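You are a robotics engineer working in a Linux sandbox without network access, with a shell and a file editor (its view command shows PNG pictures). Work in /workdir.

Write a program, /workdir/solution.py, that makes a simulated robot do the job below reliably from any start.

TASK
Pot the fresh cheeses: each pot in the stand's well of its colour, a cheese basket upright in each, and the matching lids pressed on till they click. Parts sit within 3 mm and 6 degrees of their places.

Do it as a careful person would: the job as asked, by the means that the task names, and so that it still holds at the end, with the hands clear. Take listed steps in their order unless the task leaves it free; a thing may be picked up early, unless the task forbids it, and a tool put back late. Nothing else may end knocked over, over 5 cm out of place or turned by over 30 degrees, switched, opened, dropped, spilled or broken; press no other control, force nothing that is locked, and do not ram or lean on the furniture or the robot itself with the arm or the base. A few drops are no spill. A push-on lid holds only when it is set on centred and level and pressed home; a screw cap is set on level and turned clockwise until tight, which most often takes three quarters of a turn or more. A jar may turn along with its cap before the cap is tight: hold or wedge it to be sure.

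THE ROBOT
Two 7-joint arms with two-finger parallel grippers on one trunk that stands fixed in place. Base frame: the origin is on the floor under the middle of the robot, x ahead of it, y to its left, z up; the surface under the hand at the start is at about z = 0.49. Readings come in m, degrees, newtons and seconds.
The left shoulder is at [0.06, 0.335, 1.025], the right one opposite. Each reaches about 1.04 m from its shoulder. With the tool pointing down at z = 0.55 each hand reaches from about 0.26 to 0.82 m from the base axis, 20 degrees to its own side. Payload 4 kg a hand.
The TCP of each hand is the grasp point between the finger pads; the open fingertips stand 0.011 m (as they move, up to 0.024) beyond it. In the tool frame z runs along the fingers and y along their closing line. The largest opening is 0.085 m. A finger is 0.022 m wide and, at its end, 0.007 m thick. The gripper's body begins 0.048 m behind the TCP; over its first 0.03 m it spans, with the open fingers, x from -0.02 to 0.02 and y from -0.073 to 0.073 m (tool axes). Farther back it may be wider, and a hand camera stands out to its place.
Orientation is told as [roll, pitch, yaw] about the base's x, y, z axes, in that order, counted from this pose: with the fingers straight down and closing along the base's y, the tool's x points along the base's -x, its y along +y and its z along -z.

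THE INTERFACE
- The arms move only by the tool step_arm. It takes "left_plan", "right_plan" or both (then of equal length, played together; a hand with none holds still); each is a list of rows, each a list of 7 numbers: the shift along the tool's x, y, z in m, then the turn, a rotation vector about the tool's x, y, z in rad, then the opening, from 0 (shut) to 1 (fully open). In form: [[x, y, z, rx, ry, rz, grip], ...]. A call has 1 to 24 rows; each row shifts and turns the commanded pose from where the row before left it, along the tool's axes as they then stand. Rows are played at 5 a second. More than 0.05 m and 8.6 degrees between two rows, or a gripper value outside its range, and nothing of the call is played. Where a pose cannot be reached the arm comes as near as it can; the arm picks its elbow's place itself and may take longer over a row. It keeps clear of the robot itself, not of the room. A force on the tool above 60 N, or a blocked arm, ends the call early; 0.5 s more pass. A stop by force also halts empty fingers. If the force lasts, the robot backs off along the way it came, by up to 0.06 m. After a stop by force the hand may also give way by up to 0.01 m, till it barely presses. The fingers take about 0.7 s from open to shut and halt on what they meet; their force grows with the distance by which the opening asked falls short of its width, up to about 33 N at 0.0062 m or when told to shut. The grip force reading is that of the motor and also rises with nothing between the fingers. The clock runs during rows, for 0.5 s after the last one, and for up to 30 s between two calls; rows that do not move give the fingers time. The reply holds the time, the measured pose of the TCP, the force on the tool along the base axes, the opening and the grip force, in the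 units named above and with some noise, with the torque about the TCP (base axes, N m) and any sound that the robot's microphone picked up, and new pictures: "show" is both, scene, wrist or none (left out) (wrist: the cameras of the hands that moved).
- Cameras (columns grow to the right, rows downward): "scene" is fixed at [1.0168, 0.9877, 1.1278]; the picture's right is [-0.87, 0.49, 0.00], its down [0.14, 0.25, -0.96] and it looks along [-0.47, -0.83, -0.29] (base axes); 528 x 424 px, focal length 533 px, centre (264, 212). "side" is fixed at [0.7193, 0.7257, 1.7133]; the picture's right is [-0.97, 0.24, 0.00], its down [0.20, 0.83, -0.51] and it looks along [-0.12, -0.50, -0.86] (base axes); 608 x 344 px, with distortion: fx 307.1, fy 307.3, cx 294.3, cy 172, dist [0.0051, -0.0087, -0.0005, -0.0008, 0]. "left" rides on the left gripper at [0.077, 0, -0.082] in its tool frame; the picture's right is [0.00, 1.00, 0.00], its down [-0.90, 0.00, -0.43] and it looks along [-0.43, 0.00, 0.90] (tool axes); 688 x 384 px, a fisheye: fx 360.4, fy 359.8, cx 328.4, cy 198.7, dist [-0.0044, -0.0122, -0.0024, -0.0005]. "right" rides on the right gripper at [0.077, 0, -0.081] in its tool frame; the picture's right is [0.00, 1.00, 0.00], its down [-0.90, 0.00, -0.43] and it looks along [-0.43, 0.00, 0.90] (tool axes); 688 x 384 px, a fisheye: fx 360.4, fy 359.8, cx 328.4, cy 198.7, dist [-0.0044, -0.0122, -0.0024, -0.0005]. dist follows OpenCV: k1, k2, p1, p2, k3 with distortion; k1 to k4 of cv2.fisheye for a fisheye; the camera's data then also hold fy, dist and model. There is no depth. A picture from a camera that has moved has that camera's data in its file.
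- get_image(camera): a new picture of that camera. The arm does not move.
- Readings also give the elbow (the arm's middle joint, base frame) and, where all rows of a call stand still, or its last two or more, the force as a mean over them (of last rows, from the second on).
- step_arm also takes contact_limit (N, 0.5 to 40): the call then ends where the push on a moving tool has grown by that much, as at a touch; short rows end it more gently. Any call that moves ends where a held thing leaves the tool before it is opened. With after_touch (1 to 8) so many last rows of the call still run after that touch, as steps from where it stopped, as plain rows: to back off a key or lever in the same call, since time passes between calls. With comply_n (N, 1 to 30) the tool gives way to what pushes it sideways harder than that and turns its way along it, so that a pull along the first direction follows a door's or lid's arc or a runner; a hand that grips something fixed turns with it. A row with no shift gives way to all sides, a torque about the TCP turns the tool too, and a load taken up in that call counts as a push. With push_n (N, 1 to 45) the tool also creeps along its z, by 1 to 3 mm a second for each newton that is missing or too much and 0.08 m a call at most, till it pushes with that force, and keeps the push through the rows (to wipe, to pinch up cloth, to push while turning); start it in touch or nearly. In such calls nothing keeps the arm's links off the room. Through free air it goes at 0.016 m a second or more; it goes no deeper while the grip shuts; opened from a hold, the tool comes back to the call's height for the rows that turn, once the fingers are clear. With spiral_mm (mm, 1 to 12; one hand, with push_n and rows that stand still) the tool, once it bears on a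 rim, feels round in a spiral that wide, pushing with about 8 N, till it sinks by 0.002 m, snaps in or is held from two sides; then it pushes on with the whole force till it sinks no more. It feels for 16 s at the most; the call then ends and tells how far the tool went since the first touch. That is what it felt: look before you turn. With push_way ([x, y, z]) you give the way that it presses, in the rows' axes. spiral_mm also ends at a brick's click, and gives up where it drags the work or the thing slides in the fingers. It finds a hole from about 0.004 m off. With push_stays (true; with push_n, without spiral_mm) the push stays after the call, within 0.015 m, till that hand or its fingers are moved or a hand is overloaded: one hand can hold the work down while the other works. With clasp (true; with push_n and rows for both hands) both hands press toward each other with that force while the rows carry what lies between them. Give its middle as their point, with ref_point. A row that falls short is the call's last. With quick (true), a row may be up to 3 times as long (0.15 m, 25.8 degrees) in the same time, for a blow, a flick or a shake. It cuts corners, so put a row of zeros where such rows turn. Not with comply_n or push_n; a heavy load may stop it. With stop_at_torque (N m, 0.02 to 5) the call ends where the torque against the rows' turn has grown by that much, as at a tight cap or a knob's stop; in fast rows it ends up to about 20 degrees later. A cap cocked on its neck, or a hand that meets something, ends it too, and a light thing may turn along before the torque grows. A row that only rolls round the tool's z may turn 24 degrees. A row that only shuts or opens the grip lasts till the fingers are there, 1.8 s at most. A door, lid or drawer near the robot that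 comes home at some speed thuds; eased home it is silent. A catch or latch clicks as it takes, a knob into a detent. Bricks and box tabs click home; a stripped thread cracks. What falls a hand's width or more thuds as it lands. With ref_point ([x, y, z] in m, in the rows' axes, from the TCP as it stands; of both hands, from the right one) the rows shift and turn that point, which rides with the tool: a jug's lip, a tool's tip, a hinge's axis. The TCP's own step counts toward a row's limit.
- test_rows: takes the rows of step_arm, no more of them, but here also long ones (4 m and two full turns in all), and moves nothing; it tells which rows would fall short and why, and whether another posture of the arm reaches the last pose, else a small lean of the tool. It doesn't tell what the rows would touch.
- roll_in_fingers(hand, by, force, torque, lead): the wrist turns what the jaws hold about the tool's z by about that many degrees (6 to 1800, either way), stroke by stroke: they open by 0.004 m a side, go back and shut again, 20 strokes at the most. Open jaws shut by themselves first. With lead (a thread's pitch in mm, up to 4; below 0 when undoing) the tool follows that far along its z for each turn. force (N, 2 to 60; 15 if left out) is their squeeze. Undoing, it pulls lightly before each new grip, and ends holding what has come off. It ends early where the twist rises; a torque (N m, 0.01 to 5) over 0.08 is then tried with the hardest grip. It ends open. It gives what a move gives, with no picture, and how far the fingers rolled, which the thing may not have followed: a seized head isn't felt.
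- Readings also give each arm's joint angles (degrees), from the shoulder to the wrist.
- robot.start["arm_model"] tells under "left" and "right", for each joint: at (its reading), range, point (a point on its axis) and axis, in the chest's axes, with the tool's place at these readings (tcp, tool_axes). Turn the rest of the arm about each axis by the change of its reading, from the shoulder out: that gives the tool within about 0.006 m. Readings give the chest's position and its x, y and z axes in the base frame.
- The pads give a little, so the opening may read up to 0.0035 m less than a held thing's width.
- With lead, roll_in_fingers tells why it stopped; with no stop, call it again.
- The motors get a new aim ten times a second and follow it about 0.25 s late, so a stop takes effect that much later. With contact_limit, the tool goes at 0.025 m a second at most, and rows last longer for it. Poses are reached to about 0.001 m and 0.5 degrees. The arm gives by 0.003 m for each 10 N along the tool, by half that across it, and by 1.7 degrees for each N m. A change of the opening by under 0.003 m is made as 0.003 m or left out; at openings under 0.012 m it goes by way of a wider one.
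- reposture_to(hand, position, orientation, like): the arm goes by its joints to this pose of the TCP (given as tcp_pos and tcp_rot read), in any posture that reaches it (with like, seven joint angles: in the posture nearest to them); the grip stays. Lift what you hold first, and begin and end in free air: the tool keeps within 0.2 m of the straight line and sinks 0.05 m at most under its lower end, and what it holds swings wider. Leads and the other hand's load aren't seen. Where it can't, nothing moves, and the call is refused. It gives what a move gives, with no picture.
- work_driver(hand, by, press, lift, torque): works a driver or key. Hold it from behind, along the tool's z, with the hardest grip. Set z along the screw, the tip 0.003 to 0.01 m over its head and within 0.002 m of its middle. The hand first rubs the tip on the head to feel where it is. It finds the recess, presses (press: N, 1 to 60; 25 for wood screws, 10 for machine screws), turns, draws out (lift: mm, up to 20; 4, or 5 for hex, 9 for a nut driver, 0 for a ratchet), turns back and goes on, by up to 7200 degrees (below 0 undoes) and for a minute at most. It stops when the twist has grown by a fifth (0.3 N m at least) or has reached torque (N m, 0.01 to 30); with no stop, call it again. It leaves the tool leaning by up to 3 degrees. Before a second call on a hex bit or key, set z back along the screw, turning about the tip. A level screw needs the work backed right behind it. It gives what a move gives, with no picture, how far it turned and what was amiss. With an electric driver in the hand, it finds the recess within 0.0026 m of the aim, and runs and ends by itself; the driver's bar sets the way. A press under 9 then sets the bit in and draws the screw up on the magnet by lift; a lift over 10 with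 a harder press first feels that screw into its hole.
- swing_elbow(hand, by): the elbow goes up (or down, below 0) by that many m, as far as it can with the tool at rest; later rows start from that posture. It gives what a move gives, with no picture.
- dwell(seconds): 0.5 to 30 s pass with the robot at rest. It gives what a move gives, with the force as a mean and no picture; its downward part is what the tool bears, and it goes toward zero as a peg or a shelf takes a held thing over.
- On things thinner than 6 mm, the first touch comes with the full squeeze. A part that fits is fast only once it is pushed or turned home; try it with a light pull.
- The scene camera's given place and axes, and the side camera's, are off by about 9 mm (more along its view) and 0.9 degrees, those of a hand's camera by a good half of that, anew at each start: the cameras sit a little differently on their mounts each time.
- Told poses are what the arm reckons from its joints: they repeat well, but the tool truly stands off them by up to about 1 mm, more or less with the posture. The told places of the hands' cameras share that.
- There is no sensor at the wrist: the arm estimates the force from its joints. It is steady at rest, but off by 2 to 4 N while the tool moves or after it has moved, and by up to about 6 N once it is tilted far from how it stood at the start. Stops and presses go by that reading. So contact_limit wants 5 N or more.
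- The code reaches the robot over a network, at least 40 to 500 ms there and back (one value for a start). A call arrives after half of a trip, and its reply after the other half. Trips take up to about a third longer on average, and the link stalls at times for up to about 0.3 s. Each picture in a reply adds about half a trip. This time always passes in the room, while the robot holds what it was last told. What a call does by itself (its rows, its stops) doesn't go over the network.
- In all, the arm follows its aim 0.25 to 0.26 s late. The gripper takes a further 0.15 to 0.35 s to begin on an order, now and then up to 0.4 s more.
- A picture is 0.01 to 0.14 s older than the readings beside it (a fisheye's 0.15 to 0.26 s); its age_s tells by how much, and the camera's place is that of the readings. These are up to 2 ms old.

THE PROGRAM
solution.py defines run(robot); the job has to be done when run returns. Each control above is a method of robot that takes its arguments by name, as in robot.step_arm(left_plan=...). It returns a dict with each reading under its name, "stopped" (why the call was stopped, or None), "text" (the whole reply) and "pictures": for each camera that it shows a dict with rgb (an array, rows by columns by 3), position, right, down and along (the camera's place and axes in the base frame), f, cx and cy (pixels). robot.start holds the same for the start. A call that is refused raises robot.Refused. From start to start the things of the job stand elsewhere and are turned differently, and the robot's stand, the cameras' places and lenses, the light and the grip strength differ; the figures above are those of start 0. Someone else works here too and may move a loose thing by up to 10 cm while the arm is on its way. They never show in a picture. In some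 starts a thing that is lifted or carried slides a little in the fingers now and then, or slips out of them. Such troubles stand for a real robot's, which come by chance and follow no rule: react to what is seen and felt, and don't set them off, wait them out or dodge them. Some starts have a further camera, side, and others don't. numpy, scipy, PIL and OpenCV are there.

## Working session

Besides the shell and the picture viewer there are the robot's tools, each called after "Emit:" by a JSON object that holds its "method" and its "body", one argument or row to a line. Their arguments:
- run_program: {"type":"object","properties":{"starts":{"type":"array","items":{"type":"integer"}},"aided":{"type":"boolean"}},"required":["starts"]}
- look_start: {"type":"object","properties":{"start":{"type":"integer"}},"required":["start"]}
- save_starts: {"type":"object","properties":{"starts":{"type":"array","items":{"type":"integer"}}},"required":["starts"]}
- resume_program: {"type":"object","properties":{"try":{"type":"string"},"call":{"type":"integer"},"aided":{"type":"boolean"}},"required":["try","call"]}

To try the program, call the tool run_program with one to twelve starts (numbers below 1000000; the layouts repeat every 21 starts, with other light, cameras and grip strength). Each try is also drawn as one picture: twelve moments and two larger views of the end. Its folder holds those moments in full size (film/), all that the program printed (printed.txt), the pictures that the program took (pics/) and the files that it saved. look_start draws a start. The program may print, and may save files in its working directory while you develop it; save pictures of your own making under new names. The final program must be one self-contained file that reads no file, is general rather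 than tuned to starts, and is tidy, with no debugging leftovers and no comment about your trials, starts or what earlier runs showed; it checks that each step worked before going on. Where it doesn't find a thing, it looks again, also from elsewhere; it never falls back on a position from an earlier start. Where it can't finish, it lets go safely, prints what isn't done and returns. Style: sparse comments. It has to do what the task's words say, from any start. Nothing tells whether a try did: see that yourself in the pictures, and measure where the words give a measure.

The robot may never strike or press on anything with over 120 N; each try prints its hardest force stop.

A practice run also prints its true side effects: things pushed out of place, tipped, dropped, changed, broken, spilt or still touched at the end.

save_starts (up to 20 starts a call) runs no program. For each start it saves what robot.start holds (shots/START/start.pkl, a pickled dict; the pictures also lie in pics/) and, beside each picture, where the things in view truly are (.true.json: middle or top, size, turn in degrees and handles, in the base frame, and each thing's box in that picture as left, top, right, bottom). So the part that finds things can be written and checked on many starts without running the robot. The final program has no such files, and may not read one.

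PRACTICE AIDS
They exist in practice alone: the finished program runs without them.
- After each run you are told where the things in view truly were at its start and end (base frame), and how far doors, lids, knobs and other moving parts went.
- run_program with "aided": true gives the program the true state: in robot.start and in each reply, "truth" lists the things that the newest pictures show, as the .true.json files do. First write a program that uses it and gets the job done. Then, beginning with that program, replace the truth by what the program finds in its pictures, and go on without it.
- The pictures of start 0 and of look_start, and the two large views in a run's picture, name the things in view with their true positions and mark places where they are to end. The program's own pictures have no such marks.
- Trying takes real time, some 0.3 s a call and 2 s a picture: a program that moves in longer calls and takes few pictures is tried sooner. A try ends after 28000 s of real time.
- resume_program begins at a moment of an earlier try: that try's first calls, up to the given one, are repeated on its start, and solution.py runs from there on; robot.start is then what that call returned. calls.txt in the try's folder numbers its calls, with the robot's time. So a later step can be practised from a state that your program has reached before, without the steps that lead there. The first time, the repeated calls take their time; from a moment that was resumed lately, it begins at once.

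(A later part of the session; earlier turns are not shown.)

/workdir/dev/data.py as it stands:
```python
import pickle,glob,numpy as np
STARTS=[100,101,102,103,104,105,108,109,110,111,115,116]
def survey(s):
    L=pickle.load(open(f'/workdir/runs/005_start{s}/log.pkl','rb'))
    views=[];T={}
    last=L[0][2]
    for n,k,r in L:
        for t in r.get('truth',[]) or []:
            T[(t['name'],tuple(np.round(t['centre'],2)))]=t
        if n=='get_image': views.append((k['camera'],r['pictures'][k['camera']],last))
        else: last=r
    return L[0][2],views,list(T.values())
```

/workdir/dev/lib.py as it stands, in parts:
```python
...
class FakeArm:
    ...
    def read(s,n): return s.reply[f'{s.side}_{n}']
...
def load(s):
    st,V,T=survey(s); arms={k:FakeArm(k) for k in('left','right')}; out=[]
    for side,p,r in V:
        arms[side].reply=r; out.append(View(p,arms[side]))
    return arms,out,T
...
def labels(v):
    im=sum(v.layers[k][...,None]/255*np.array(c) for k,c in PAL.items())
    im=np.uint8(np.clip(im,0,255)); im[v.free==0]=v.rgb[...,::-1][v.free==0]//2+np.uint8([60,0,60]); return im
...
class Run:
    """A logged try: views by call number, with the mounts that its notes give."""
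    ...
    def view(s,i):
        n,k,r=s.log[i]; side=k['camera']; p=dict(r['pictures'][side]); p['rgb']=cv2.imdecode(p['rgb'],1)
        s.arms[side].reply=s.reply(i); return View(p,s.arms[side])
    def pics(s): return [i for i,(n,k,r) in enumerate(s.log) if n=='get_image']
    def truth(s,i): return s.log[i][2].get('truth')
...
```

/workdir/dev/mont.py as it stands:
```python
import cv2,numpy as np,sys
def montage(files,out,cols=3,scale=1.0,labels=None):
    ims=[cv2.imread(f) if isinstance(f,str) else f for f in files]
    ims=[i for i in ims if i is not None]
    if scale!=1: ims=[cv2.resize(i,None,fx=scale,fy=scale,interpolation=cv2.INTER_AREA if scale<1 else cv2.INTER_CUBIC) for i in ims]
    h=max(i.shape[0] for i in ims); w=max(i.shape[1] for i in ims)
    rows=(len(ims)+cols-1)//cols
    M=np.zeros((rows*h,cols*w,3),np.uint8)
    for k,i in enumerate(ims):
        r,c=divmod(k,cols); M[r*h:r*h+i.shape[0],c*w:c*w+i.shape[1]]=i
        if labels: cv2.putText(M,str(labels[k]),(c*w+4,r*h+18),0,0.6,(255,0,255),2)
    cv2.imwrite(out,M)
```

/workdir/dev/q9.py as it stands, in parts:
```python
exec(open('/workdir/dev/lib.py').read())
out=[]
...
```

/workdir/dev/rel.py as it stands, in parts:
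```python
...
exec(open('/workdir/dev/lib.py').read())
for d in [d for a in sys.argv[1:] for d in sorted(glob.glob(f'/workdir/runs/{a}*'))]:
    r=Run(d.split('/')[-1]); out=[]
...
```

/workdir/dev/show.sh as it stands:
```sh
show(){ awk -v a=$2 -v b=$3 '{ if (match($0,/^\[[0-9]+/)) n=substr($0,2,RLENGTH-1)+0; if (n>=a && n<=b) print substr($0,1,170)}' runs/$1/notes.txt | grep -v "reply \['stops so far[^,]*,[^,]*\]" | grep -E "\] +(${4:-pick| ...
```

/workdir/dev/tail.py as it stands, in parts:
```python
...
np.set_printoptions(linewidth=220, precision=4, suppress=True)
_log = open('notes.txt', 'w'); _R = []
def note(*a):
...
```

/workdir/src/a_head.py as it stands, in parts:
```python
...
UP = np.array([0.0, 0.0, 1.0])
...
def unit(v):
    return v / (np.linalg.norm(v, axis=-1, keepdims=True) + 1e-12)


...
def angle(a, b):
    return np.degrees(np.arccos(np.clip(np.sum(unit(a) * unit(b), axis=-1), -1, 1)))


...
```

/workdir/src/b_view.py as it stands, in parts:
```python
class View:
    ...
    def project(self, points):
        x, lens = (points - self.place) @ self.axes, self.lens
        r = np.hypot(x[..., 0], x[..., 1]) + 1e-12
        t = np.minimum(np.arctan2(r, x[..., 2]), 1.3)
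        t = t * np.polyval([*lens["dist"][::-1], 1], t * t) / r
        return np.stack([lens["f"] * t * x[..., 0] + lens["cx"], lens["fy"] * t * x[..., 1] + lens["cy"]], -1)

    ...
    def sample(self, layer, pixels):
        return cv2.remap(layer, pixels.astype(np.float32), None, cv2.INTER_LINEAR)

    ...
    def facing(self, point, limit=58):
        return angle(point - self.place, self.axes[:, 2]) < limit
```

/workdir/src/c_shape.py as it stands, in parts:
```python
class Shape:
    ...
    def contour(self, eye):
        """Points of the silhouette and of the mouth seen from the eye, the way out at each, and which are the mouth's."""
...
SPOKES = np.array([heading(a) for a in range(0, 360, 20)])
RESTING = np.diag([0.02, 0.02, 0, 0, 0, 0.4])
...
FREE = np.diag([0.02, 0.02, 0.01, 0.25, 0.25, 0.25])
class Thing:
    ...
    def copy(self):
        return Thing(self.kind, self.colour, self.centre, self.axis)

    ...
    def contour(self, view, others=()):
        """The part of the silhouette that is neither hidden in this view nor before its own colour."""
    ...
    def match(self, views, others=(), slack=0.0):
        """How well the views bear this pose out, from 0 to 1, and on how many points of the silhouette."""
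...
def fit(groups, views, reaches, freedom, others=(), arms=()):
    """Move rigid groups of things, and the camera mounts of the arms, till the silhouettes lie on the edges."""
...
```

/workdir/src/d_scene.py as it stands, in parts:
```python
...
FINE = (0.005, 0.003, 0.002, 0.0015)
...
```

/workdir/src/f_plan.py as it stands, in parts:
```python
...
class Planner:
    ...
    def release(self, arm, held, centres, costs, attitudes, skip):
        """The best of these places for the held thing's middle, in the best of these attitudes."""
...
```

View /workdir/v/a.png

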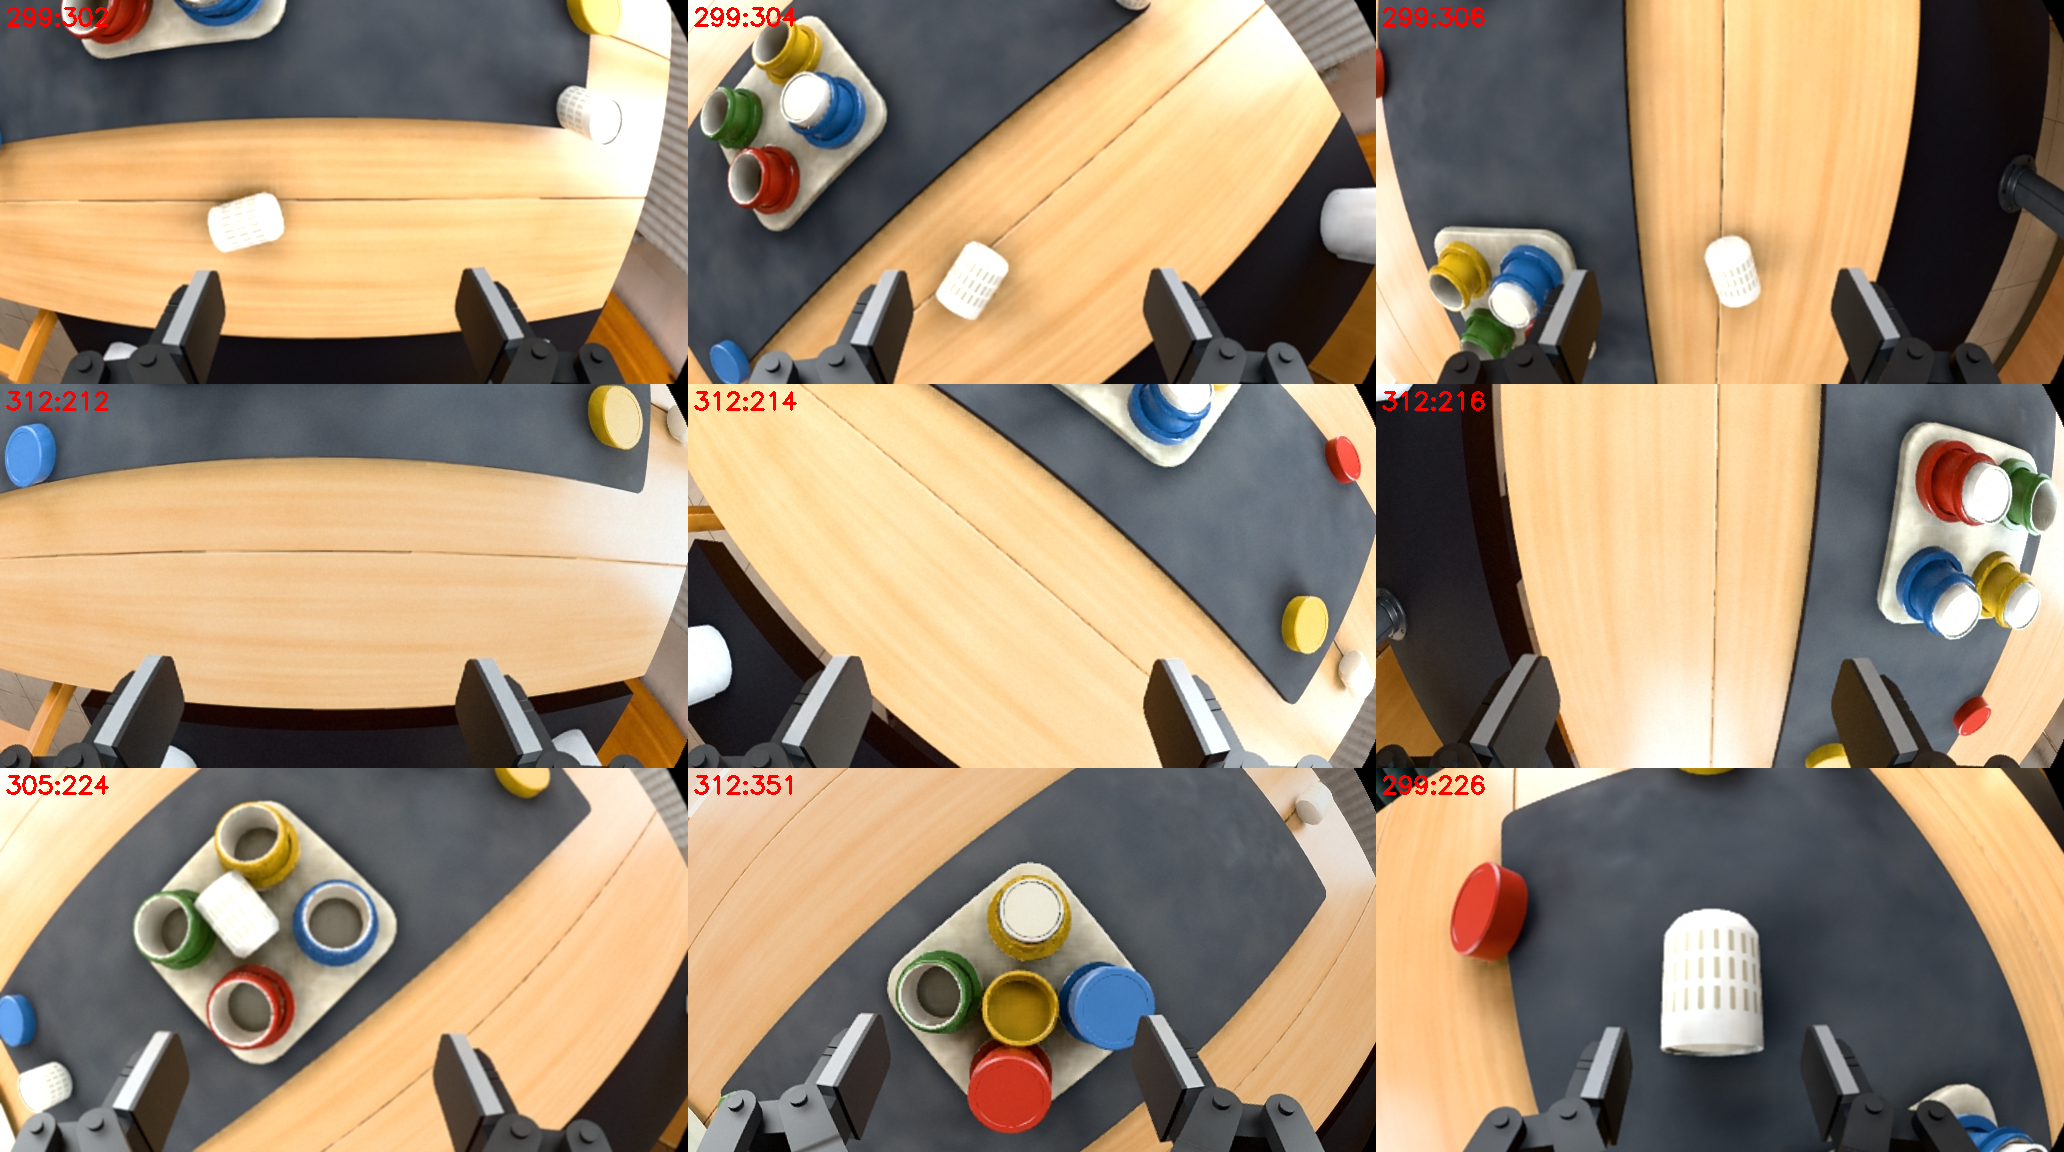

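```bash
cd /workdir && python3 - <<'E'
exec(open('/workdir/dev/lib.py').read())
r=Run('017_start426'); P=[i for i in r.pics() if 262<=i<=314]; print(P)
ims=[]
for i in [p for p in P if p in (272,276,278,280,282,286,288,290,295,304,309,311)]:
    im=r.view(i).rgb[...,::-1].copy()[:,130:530]; im=im.copy(); cv2.putText(im,str(i),(5,25),0,.8,(0,0,255),2); ims.append(im)
montage(ims,'v/a.png',4)
E
```

```text
[262, 264, 266, 270, 272, 276, 278, 280, 282, 286, 288, 290, 293, 295, 297, 300, 302, 304, 307, 309, 311, 314]
```

View /workdir/v/a.png

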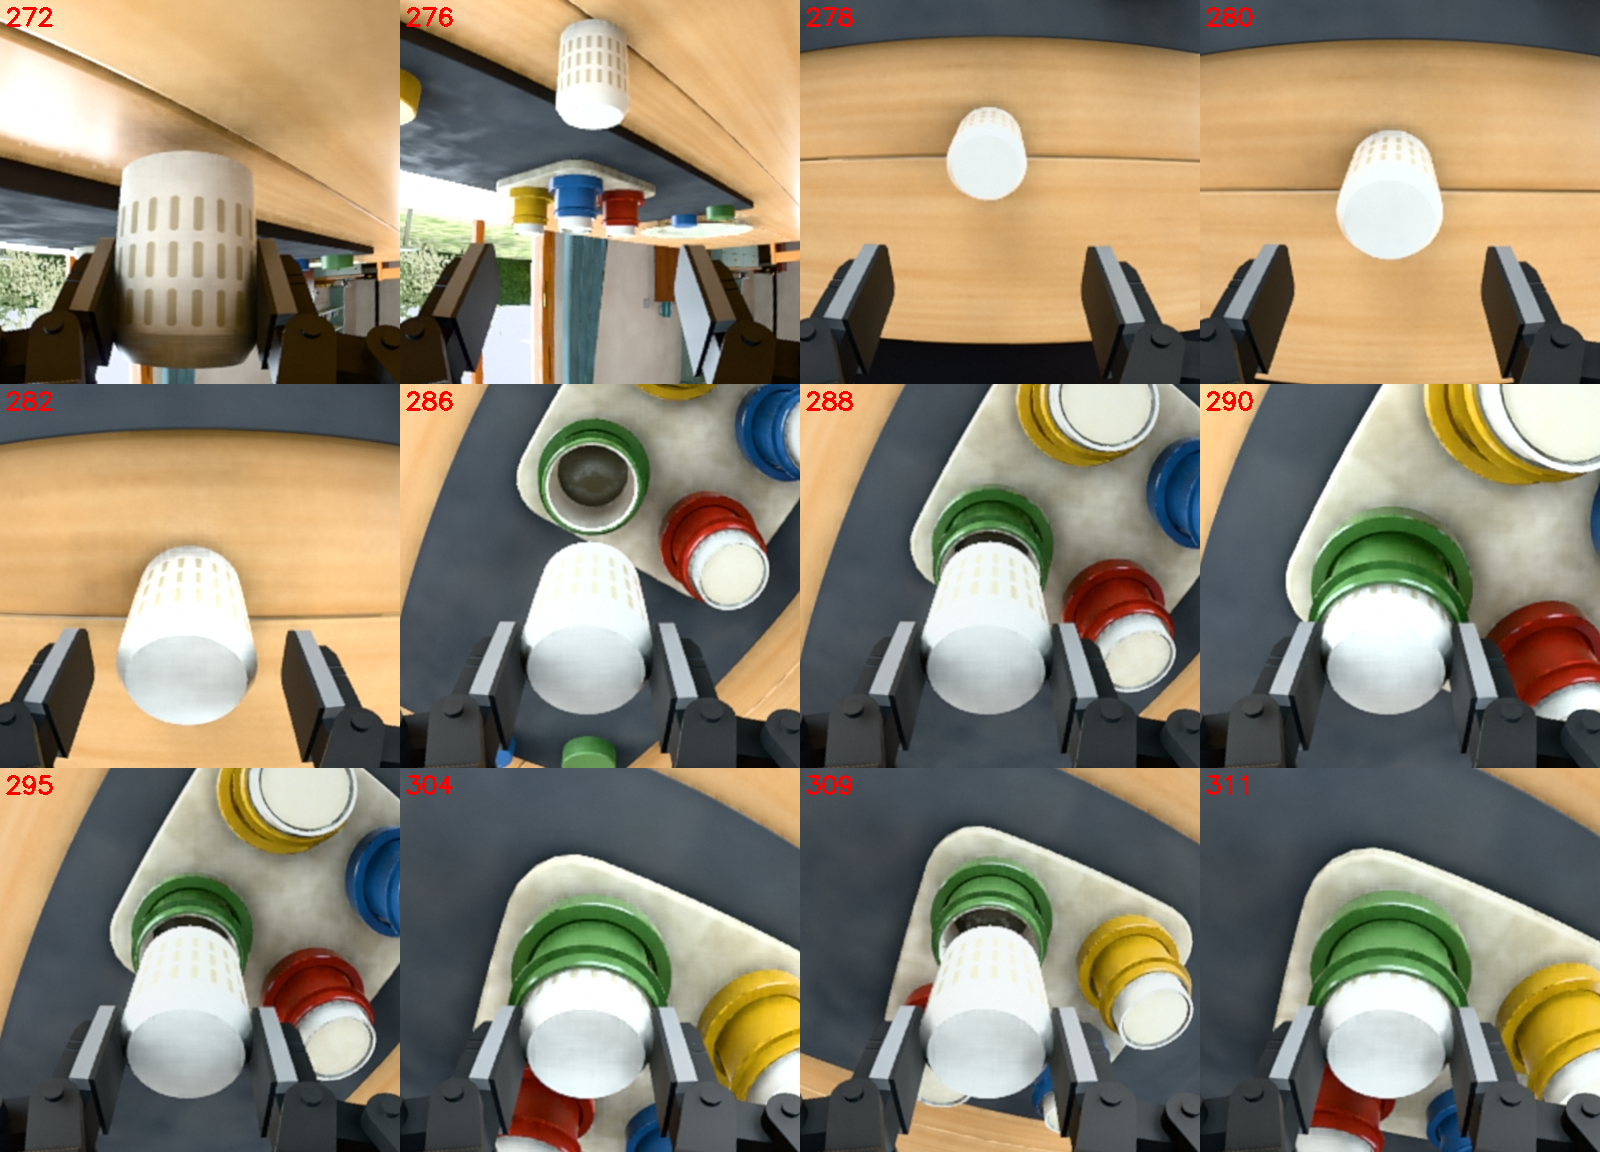

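```bash
cd /workdir && . dev/show.sh; show 017_start426 0 270 "pick basket|put basket|TROUBLE|try white|around basket|confirm basket|calib" 40; python3 - <<'E'
exec(open('/workdir/dev/lib.py').read())
r=Run('017_start426'); P=[i for i in r.pics() if 190<=i<=270]; print(P)
ims=[]
for i in P:
    im=r.view(i).rgb[...,::-1].copy(); cv2.putText(im,str(i),(5,45),0,1.6,(0,0,255),3); ims.append(cv2.resize(im,None,fx=.5,fy=.5,interpolation=cv2.INTER_AREA))
montage(ims,'v/a.png',5)
E
```

```text
[34 72] try white 1 [0.548  0.4762 0.8047] basket [0.5447 0.4704 0.8133] [-0.0062  0.0005  1.    ] 0.9198 (np.float64(0.9197656543538725), 422)
[34 72] try white 1 [ 0.6194 -0.0329  0.8047] basket [ 0.6259 -0.0255  0.8146] [-0.0023  0.0007  1.    ] 0.8385 (np.float64(0.838540217701879), 418)
[34 72] try white 1 [0.6758 0.4602 0.8047] basket [0.6808 0.456  0.8129] [ 0.0035 -0.0071  1.    ] 0.8676 (np.float64(0.8676469623778099), 339)
[34 72] try white 1 [ 0.5281 -0.1915  0.8047] basket [ 0.5296 -0.1913  0.8023] [ 0.1294 -0.0888 -0.9876] 0.3982 (np.float64(0.44822959136129), 356)
[34 72] calibrated [array([ 0.0043,  0.0043,  0.0071,  0.0025, -0.0028, -0.0025]), array([-0.0004, -0.0055, -0.0058, -0.0004, -0.0028, -0.0089])] 0.7838 14 ['red pot', 'y
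[156 290] pick basket 0.0000
[158 295] confirm basket [-0.0001 -0.0002  0.    ] 0.9615 82
[160 296] confirm basket [-0.0001  0.0001  0.    ] 0.9735 130
[162 300] around basket [-0.     -0.0004  0.0321] [-0.0017  0.0035 -1.    ] [-0.0006  0.     -0.    ] [0.0018 0.0007 0.    ] 0.9577
[164 304] put basket [0.5636 0.1823 0.8308] [0. 0. 1.] 0.0000 blue well
[173 316] pick basket 0.0000
[175 320] confirm basket [-0.0004 -0.0002  0.    ] 0.9619 82
[177 322] confirm basket [ 0.0001 -0.0002  0.    ] 0.9720 130
[179 325] around basket [ 0.0005 -0.0002  0.0323] [-0.0017  0.0052 -1.    ] [-0.0005 -0.0002  0.0004] [ 0.0003 -0.0002 -0.    ] 0.9656
[181 329] put basket [0.5639 0.2785 0.8308] [0. 0. 1.] 0.0000 red well
[190 342] pick basket 0.2066
[192 346] confirm basket [-0.0003 -0.0001  0.    ] 0.9620 82
[194 347] confirm basket [-0.0003  0.0002  0.    ] 0.9723 130
[196 351] around basket [-0.003   0.0001  0.0309] [ 0.184   0.0017 -0.9829] [-0.0004  0.0001  0.0004] [0.0004 0.0011 0.0001] 0.9618
[198 355] TROUBLE the left arm was stopped: stopped in row 5 (left hand): the held thing left the tool; the commanded pose is now the measured one
[206 368] try white 1 [ 0.5708 -0.0492  0.8038] basket [ 0.5731 -0.0477  0.8058] [-0.8149 -0.5786 -0.035 ] 0.8652 (np.float64(0.8652006605015438), 256)
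[206 368] pick basket 4.7426
[208 376] confirm basket [-0.0005 -0.0002  0.    ] 0.8813 86
[210 378] confirm basket [-0.0002 -0.0003  0.    ] 0.8620 80
[212 382] around basket [0.0158 0.0001 0.0222] [-0.8664  0.003  -0.4993] [-0.0001  0.      0.0003] [-0.003  -0.001   0.0053] 0.8541
[214 385] put basket [0.38   0.     0.7988] [ 0. -0.  1.] 4.2679 None
[223 401] confirm basket [0.0015 0.001  0.    ] 0.7194 59
[223 401] pick basket 0.0000
[226 409] confirm basket [-0.0002 -0.0007  0.    ] 0.8555 82
[228 411] confirm basket [0.0001 0.0003 0.    ] 0.8823 130
[230 414] around basket [-0.0002 -0.0003  0.0316] [-0.0035  0.0087 -1.    ] [-0.0006  0.0002  0.0004] [ 0.0022  0.0005 -0.    ] 0.7759
[232 418] put basket [0.6555 0.1817 0.8308] [0. 0. 1.] 0.0001 yellow well
[241 431] pick basket 9.0144
[244 441] confirm basket [0.0011 0.0042 0.    ] 0.7137 82
[246 443] confirm basket [-0.0007 -0.0007  0.    ] 0.7012 82
[248 446] around basket [-0.0069 -0.0006  0.0164] [-0.7071  0.      0.7071] [ 0.0014  0.0007 -0.0043] [ 0.0116 -0.0025  0.0114] 0.8565
[250 450] put basket [0.6    0.02   0.8059] [0. 1. 0.] 8.6163 None
[259 466] confirm basket [ 0.001  -0.0085  0.    ] 0.8994 86
[259 466] pick basket 3.6828
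[262 476] confirm basket [-0.0005  0.0047  0.    ] 0.8070 86

[190, 192, 194, 196, 202, 204, 206, 208, 210, 212, 217, 219, 223, 226, 228, 230, 234, 236, 238, 241, 244, 246, 248, 253, 255, 259, 262, 264, 266, 270]
```

View /workdir/v/a.png

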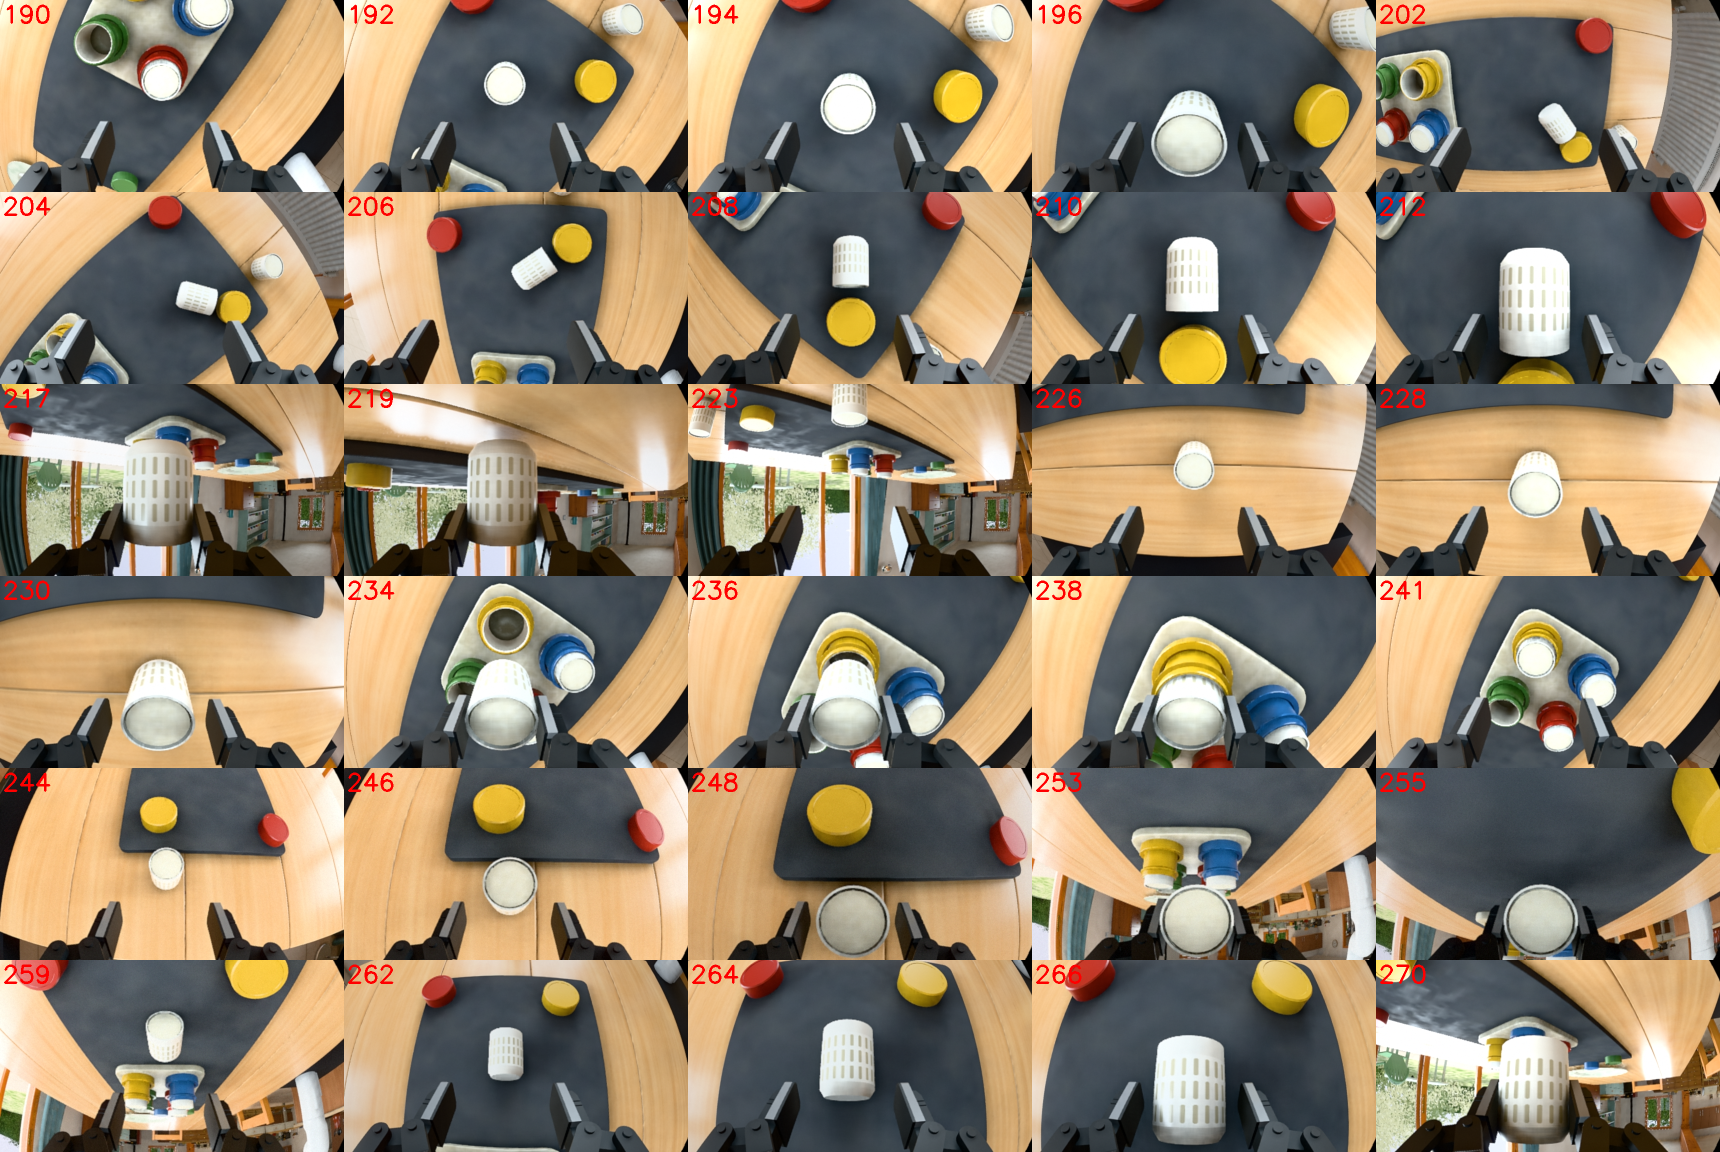

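```bash
cd /workdir && cat > dev/t16.py <<'E'
"""Crops of every seated basket, from the picture taken just after its release."""
exec(open('/workdir/dev/lib.py').read())
ims=[]; data=[]
for d in [d for a in sys.argv[1:] for d in sorted(glob.glob(f'/workdir/runs/{a}*'))]:
    try: r=Run(d.split('/')[-1])
    except Exception: continue
    last=None; armed=False
    for l in r.notes.split('\n'):
        m=re.match(r'\[(\d+) \d+\] put basket \[(.*?)\].*well$',l)
        if m: last=np.array(m[2].split(),float); armed=True
        elif re.match(r'\[(\d+) \d+\] (pick|put|TROUBLE)',l): armed=False
        m=re.match(r'\[(\d+) \d+\] seated basket',l)
        if m and armed and r.log[int(m[1])][0]=='get_image':
            armed=False; v=r.view(int(m[1])); u=np.int32(v.project(last+0.029*UP)); im=cv2.copyMakeBorder(v.rgb[...,::-1],60,60,60,60,0)[u[1]+10:u[1]+110,u[0]+10:u[0]+110].copy()
            if im.shape[:2]!=(100,100): continue
            cv2.putText(im,d.split('/')[-1][1:3]+':'+d.split('start')[-1],(1,11),0,.4,(255,0,255),1); ims.append(im)
print(len(ims)); montage(ims,'v/a.png',min(16,len(ims)))
E
python3 dev/t16.py 008 009 011 016 017
```

```text
177
```

View /workdir/v/a.png

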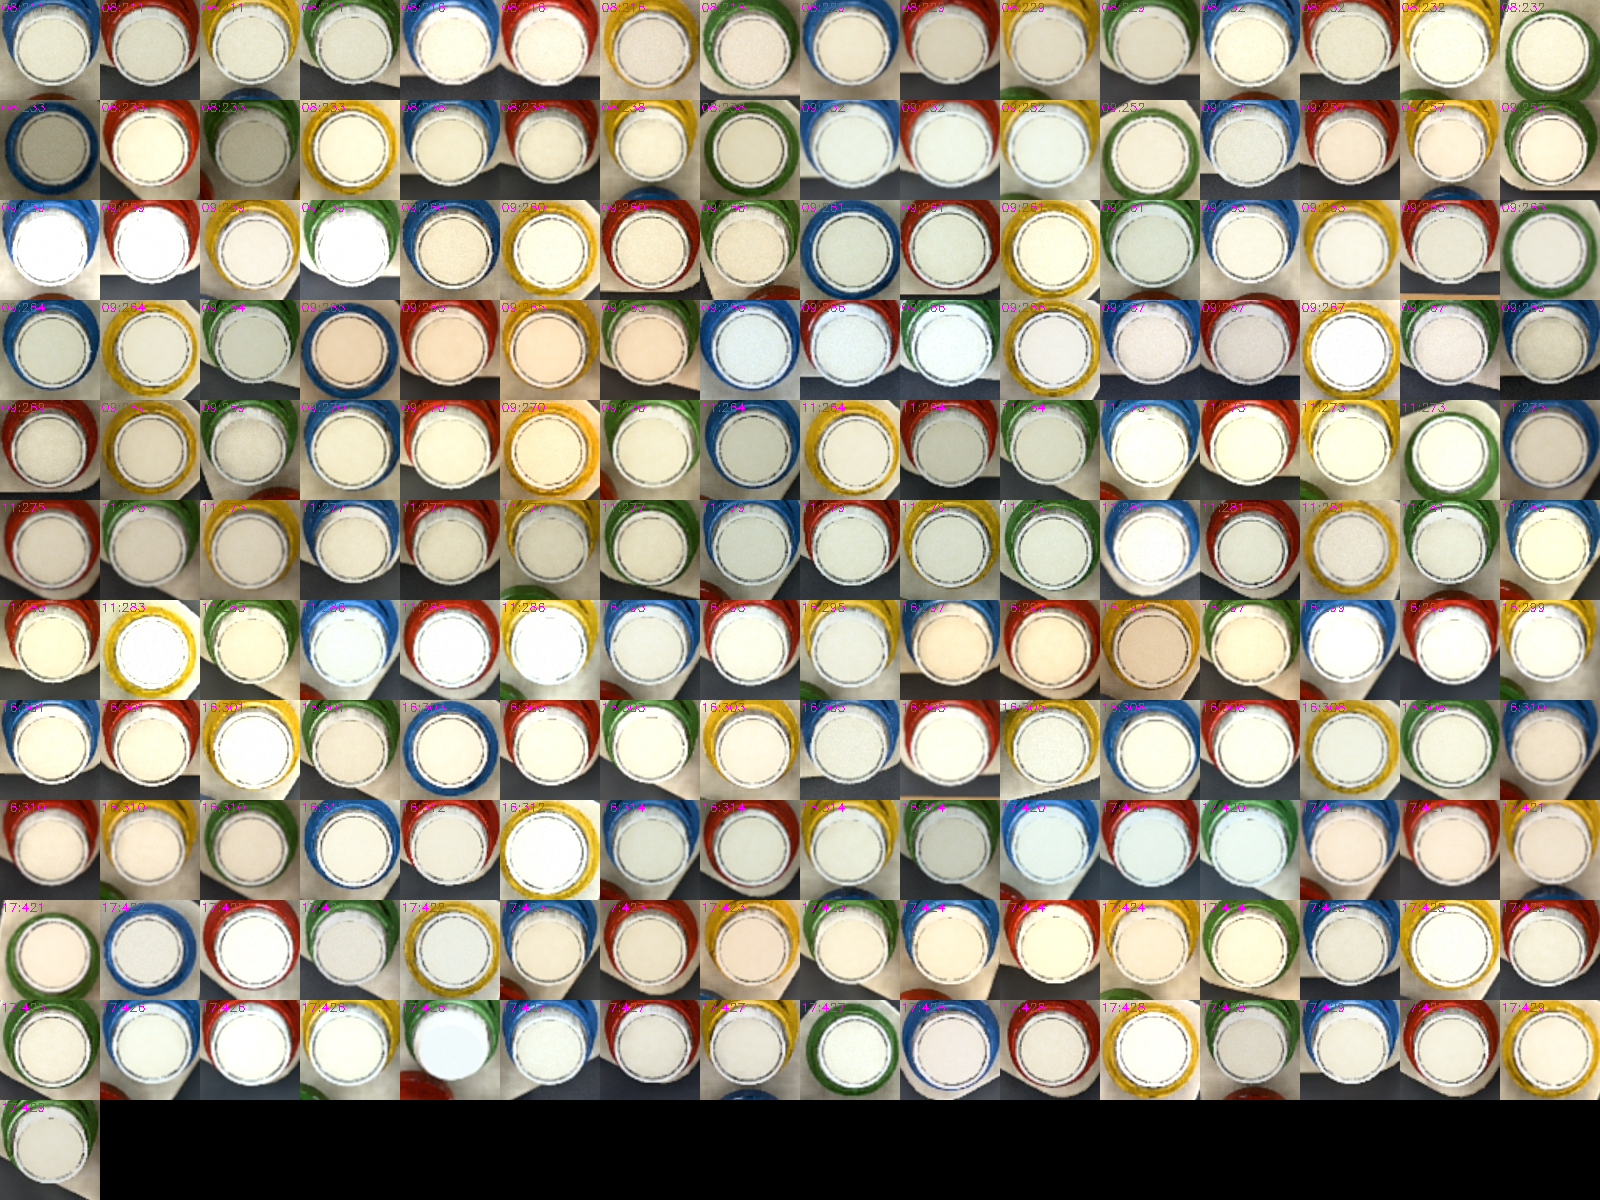

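```bash
cd /workdir && grep -hE "try white.* basket \[[^]]*\] \[[^]]* -(0\.9|1\.)[0-9]* *\] 0\.[4-9]" runs/0{05,06,07,08,09,10,11,12,13,14,15,16,17}*/notes.txt -H | cut -c6-150 | sed 's/notes.txt//; s/try white [0-9]* \[[^]]*\]//' | head -30; cat dev/x_flip.py
```

```text
010_start264/:[131 260] try white [0.6439 0.0243 0.8007] basket [0.6405 0.0193 0.8111] [-0.0039  0.0035 -1.    ] 0.9590 212
016_start299/:[329 569]  basket [0.6566 0.1772 0.828 ] [ 0.1166 -0.03   -0.9927] 0.5243 (np.float64(0
016_start303/:[270 431]  basket [ 0.6133 -0.3143  0.798 ] [-0.0031 -0.009  -1.    ] 0.5708 (np.floa
016_start312/:[222 360]  basket [0.7061 0.178  0.8278] [ 0.0885 -0.0805 -0.9928] 0.5543 (np.float64(0
017_start420/:[34 68]  basket [ 0.74   -0.1784  0.8151] [ 0.0059 -0.0657 -0.9978] 0.6270 (np.float6
017_start420/:[399 612]  basket [ 0.7402 -0.179   0.8135] [-0.0033 -0.0369 -0.9993] 0.4455 (np.floa

# test: turn a lid and a basket over by telling the planner that they are upside down; nudge some placements off centre
_rng = np.random.default_rng(1)
_survey = Job.survey
def survey(self):
    _survey(self); sc = self.scene; mid = sc.stand_frame()[0]
    for kind in ('lid', 'basket'):
        t = min((t for t in sc.loose if t.kind == kind and t.settled and t.axis[2] > .9), key=lambda t: np.linalg.norm(t.centre - mid))
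        t.axis = -UP; note('FLIP', t)
        try:
            while t.axis[2] < 0.9:
                assert self.carry(t, ROOMY); t = sc.loose[-1]
        except Trouble as e:
            note('TROUBLE', e); self.recover(); continue
        sc.loose.remove(t); self.inspect(self.busy[0], t.centre); note('FLIP done', sc.loose[-1], sc.loose[-1].axis)
Job.survey = survey
_feel = Arm.feel
def feel(self, way):
    if self.held and len(way) == 2 and self.held.kind != 'basket' and self.held.moved(*self.aim).axis[2] > .99 and _rng.random() < 0.5:
        d = 0.003 * heading(_rng.uniform(0, 360)); note('NUDGE', self.held); way = [(p + d, R) for p, R in way]
    return _feel(self, way)
Arm.feel = feelgrep: runs/005*/notes.txt: No such file or directory
grep: runs/012*/notes.txt: No such file or directory
grep: runs/013*/notes.txt: No such file or directory
grep: runs/014*/notes.txt: No such file or directory
grep: runs/015*/notes.txt: No such file or directory
```

```bash
cd /workdir && cat > dev/t17.py <<'E'
exec(open('/workdir/dev/lib.py').read())
ims=[]
for name,c in (('017_start420',[0.74,-0.178,0.813]),('017_start426',[0.527,-0.189,0.799])):
    r=Run(name); V=[r.view(i) for i in r.pics() if i<=34]
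    t=Thing('basket','white',c); V=[v for v in V if v.facing(t.centre)]
    best=sorted(V,key=lambda v:-len(t.contour(v)[0])/np.linalg.norm(v.place-t.centre)**2)[:5]
    for ax in (UP,-UP):
        g=Thing('basket','white',c,ax); fit([[g]],best,FINE,FREE); print(name,ax[2],g.centre,g.axis,g.match(best),[round(float(g.match([v])[0]),2) for v in best])
    for v in best:
        u=np.int32(v.project(t.centre)); 
        for im in (v.rgb[...,::-1],labels(v)):
            ims.append(cv2.resize(cv2.copyMakeBorder(im,60,60,60,60,0)[u[1]+10:u[1]+110,u[0]+10:u[0]+110],None,fx=1.8,fy=1.8))
    ims+=[np.zeros_like(ims[0])]*(-len(ims)%10)
montage(ims,'v/a.png',10)
E
python3 dev/t17.py
```

```text
017_start420 1.0 [ 0.74  -0.178  0.812] [-0.001  0.025  1.   ] (np.float64(0.7481614075946548), 325) [0.73, 0.75, 0.92, 0.68, 0.54]
017_start420 -1.0 [ 0.74  -0.178  0.815] [ 0.006 -0.06  -0.998] (np.float64(0.7594298658811311), 326) [0.74, 0.83, 0.88, 0.65, 0.55]
017_start426 1.0 [ 0.527 -0.189  0.798] [-0.01  -0.003  1.   ] (np.float64(0.43082780495034373), 426) [0.81, 0.5, 0.5, 0.09, 0.21]
017_start426 -1.0 [ 0.527 -0.189  0.801] [ 0.01   0.017 -1.   ] (np.float64(0.4160065002621495), 426) [0.79, 0.47, 0.52, 0.08, 0.19]
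```

View /workdir/v/a.png

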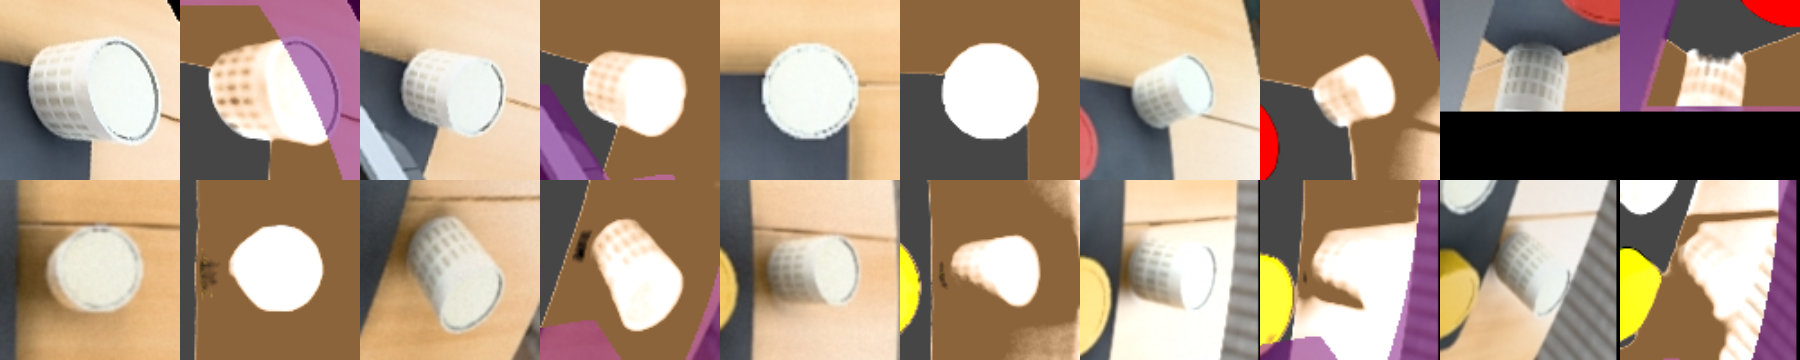

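```bash
cd /workdir && cat > dev/t18.py <<'E'
"""Collect (view, basket) samples of known tops and bottoms."""
exec(open('/workdir/dev/lib.py').read())
S=[]
def add(name,r,i,c,label):
    v=r.view(i); c=np.array(c)
    if not v.facing(c) or np.linalg.norm(v.place-c)>0.42: return
    p,R=v.tool
    for ax in (UP,-UP):
        g=Thing('basket','white',c,ax); fit([[g]],[v],FINE,RESTING)
        slant=unit(v.place-g.centre)[2]; d=np.linalg.norm(v.place-g.centre)
        radii=np.arange(0.012,0.027,0.0004); top=g.centre+0.029*UP
        px=v.project(top+SPOKES[:,None]*radii[:,None])
        S.append(dict(name=name,i=i,label=label,ax=ax[2],slant=slant,d=d,rgb=v.sample(v.rgb,px),free=v.sample(v.free,px),off=angle(c-v.place,v.axes[:,2])))
for d in sorted(glob.glob('/workdir/runs/009*')+glob.glob('/workdir/runs/008*')):
    r=Run(d.split('/')[-1]); P=r.pics()
    for i in P[1:16]+P[16::4]:
        for t in r.truth(i) or []:
            if 'basket' in t['name'] and min(abs(t['centre'][2]-z) for z in (0.813,0.799))<0.001: add(d[14:],r,i,t['centre'],1)
            elif 'basket' in t['name'] and abs(t['centre'][2]-0.831)<0.001 and not any('lid' in o['name'] and o['centre'][2]>0.83 for o in r.truth(i)) and np.linalg.norm(r.view(i).tool[0]-t['centre'])>0.06: add(d[14:],r,i,t['centre'],2)
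r=Run('017_start426')
c=[np.array(m.split(),float) for m in re.findall(r'\[2[67]\d \d+\] put basket \[(.*?)\]',r.notes)][0]
for i in (276,278,280,282): add('426',r,i,c,-1)
for i in [i for i in r.pics() if 314<=i<=400]:
    if np.linalg.norm(r.view(i).tool[0][:2]-[0.656,0.278])>0.03 or i==314: add('426',r,i,[0.6562,0.2784,0.831],-2)
r=Run('010_start264')
for i in [i for i in r.pics() if 118<=i<=260]:
    if any('basket' in t['name'] and np.linalg.norm(np.array(t['centre'])-[0.6405,0.0193,0.813])<0.004 for t in r.truth(i) or []): add('264',r,i,[0.6405,0.0193,0.813],-1)
r=Run('016_start303')
for i in [i for i in r.pics() if 262<=i<=340]:
    if any('basket' in t['name'] and np.linalg.norm(np.array(t['centre'])-[0.6133,-0.3143,0.799])<0.005 for t in r.truth(i) or []): add('303',r,i,[0.6133,-0.3143,0.799],-3)
pickle.dump(S,open('dev/rings.pkl','wb')); print(collections.Counter(s['label'] for s in S))
E
time python3 dev/t18.py; cat > dev/t19.py <<'E'
import pickle,numpy as np,cv2,collections
S=pickle.load(open('/workdir/dev/rings.pkl','rb'))
def stat(s,q):
    g=s['rgb'].astype(np.float32).sum(2)
    dip=np.minimum(np.maximum.accumulate(g,1),np.maximum.accumulate(g[:,::-1],1)[:,::-1])
    dip=cv2.morphologyEx(g,cv2.MORPH_CLOSE,np.ones((1,11),np.uint8))
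    k=(1-g/(dip+1))[:,12:26].max(1); ok=s['free'][:,12:26].min(1)>200
    return np.percentile(k[ok],q) if ok.sum()>=12 else np.nan
for q in (50,):
  for lo,hi in ((0,.15),(.15,.22),(.22,.3),(.3,.42)):
    for sl,sh in((.25,.6),(.6,.85),(.85,1.1)):
      out=[]
      for lab in (1,2,-1,-2,-3):
        x=np.array([stat(s,q) for s in S if s['label']==lab and lo<=s['d']<hi and sl<=s['slant']<sh]); x=x[~np.isnan(x)]
        out.append(f'{lab}: n={len(x)} '+(' '.join('%.3f'%v for v in np.percentile(x,[0,2,10,50] if lab>0 else [50,100])) if len(x) else ''))
      print(q,hi,sl,' | '.join(out))
E
python3 dev/t19.py
```

```text
Counter({1: 1816, 2: 380, -1: 94, -3: 32, -2: 24})
50 0.15 0.25 1: n=0  | 2: n=0  | -1: n=0  | -2: n=0  | -3: n=0 
50 0.15 0.6 1: n=30 0.117 0.146 0.195 0.326 | 2: n=0  | -1: n=2 0.023 0.025 | -2: n=0  | -3: n=0 
50 0.15 0.85 1: n=35 0.144 0.234 0.309 0.436 | 2: n=0  | -1: n=2 0.095 0.108 | -2: n=0  | -3: n=2 0.114 0.162
50 0.22 0.25 1: n=0  | 2: n=0  | -1: n=1 0.009 0.009 | -2: n=0  | -3: n=3 0.019 0.025
50 0.22 0.6 1: n=14 0.039 0.041 0.049 0.217 | 2: n=18 0.014 0.028 0.058 0.172 | -1: n=6 0.020 0.027 | -2: n=4 0.015 0.348 | -3: n=0 
50 0.22 0.85 1: n=86 0.200 0.215 0.284 0.368 | 2: n=7 0.217 0.224 0.255 0.393 | -1: n=6 0.012 0.060 | -2: n=2 0.094 0.164 | -3: n=2 0.022 0.029
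50 0.3 0.25 1: n=2 0.030 0.034 0.048 0.118 | 2: n=0  | -1: n=3 0.013 0.034 | -2: n=0  | -3: n=3 0.025 0.032
50 0.3 0.6 1: n=58 0.014 0.025 0.037 0.177 | 2: n=31 0.012 0.014 0.018 0.092 | -1: n=0  | -2: n=4 0.009 0.023 | -3: n=0 
50 0.3 0.85 1: n=93 0.031 0.044 0.093 0.237 | 2: n=70 0.011 0.036 0.120 0.245 | -1: n=16 0.033 0.067 | -2: n=8 0.014 0.023 | -3: n=4 0.008 0.013
50 0.42 0.25 1: n=23 0.006 0.006 0.008 0.026 | 2: n=2 0.027 0.027 0.027 0.030 | -1: n=2 0.009 0.012 | -2: n=0  | -3: n=0 
50 0.42 0.6 1: n=210 0.003 0.004 0.009 0.057 | 2: n=4 0.060 0.060 0.062 0.068 | -1: n=0  | -2: n=0  | -3: n=6 0.004 0.006
50 0.42 0.85 1: n=257 0.005 0.008 0.017 0.057 | 2: n=0  | -1: n=0  | -2: n=0  | -3: n=10 0.005 0.008
real	1m45.082s
user	1m44.796s
sys	0m2.392s
```

```bash
cd /workdir && cat >> dev/t19.py <<'E'
import sys; sys.path.insert(0,'/workdir/dev'); from mont import montage
for s in S: s['k']=stat(s,50)
G=[s for s in S if s['d']<.3 and not np.isnan(s['k']) and s['slant']>.5]
lo=sorted([s for s in G if s['label']>0 and s['d']<.25],key=lambda s:s['k'])[:24]; hi=sorted([s for s in G if s['label']<0],key=lambda s:-s['k'])[:16]
ims=[]
for s in lo+hi:
    im=cv2.resize(s['rgb'][...,::-1],(190,144),interpolation=cv2.INTER_NEAREST); im=cv2.copyMakeBorder(im,28,2,2,2,0)
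    cv2.putText(im,f"{s['name'][-3:]}:{s['i']} L{s['label']} ax{s['ax']:.0f}",(1,11),0,.4,(255,255,255),1); cv2.putText(im,f"d{s['d']:.2f} s{s['slant']:.2f} k{s['k']:.3f}",(1,24),0,.4,(255,255,255),1); ims.append(im)
montage(ims,'v/a.png',8)
E
python3 dev/t19.py >/dev/null
```

```text
(no output)
```

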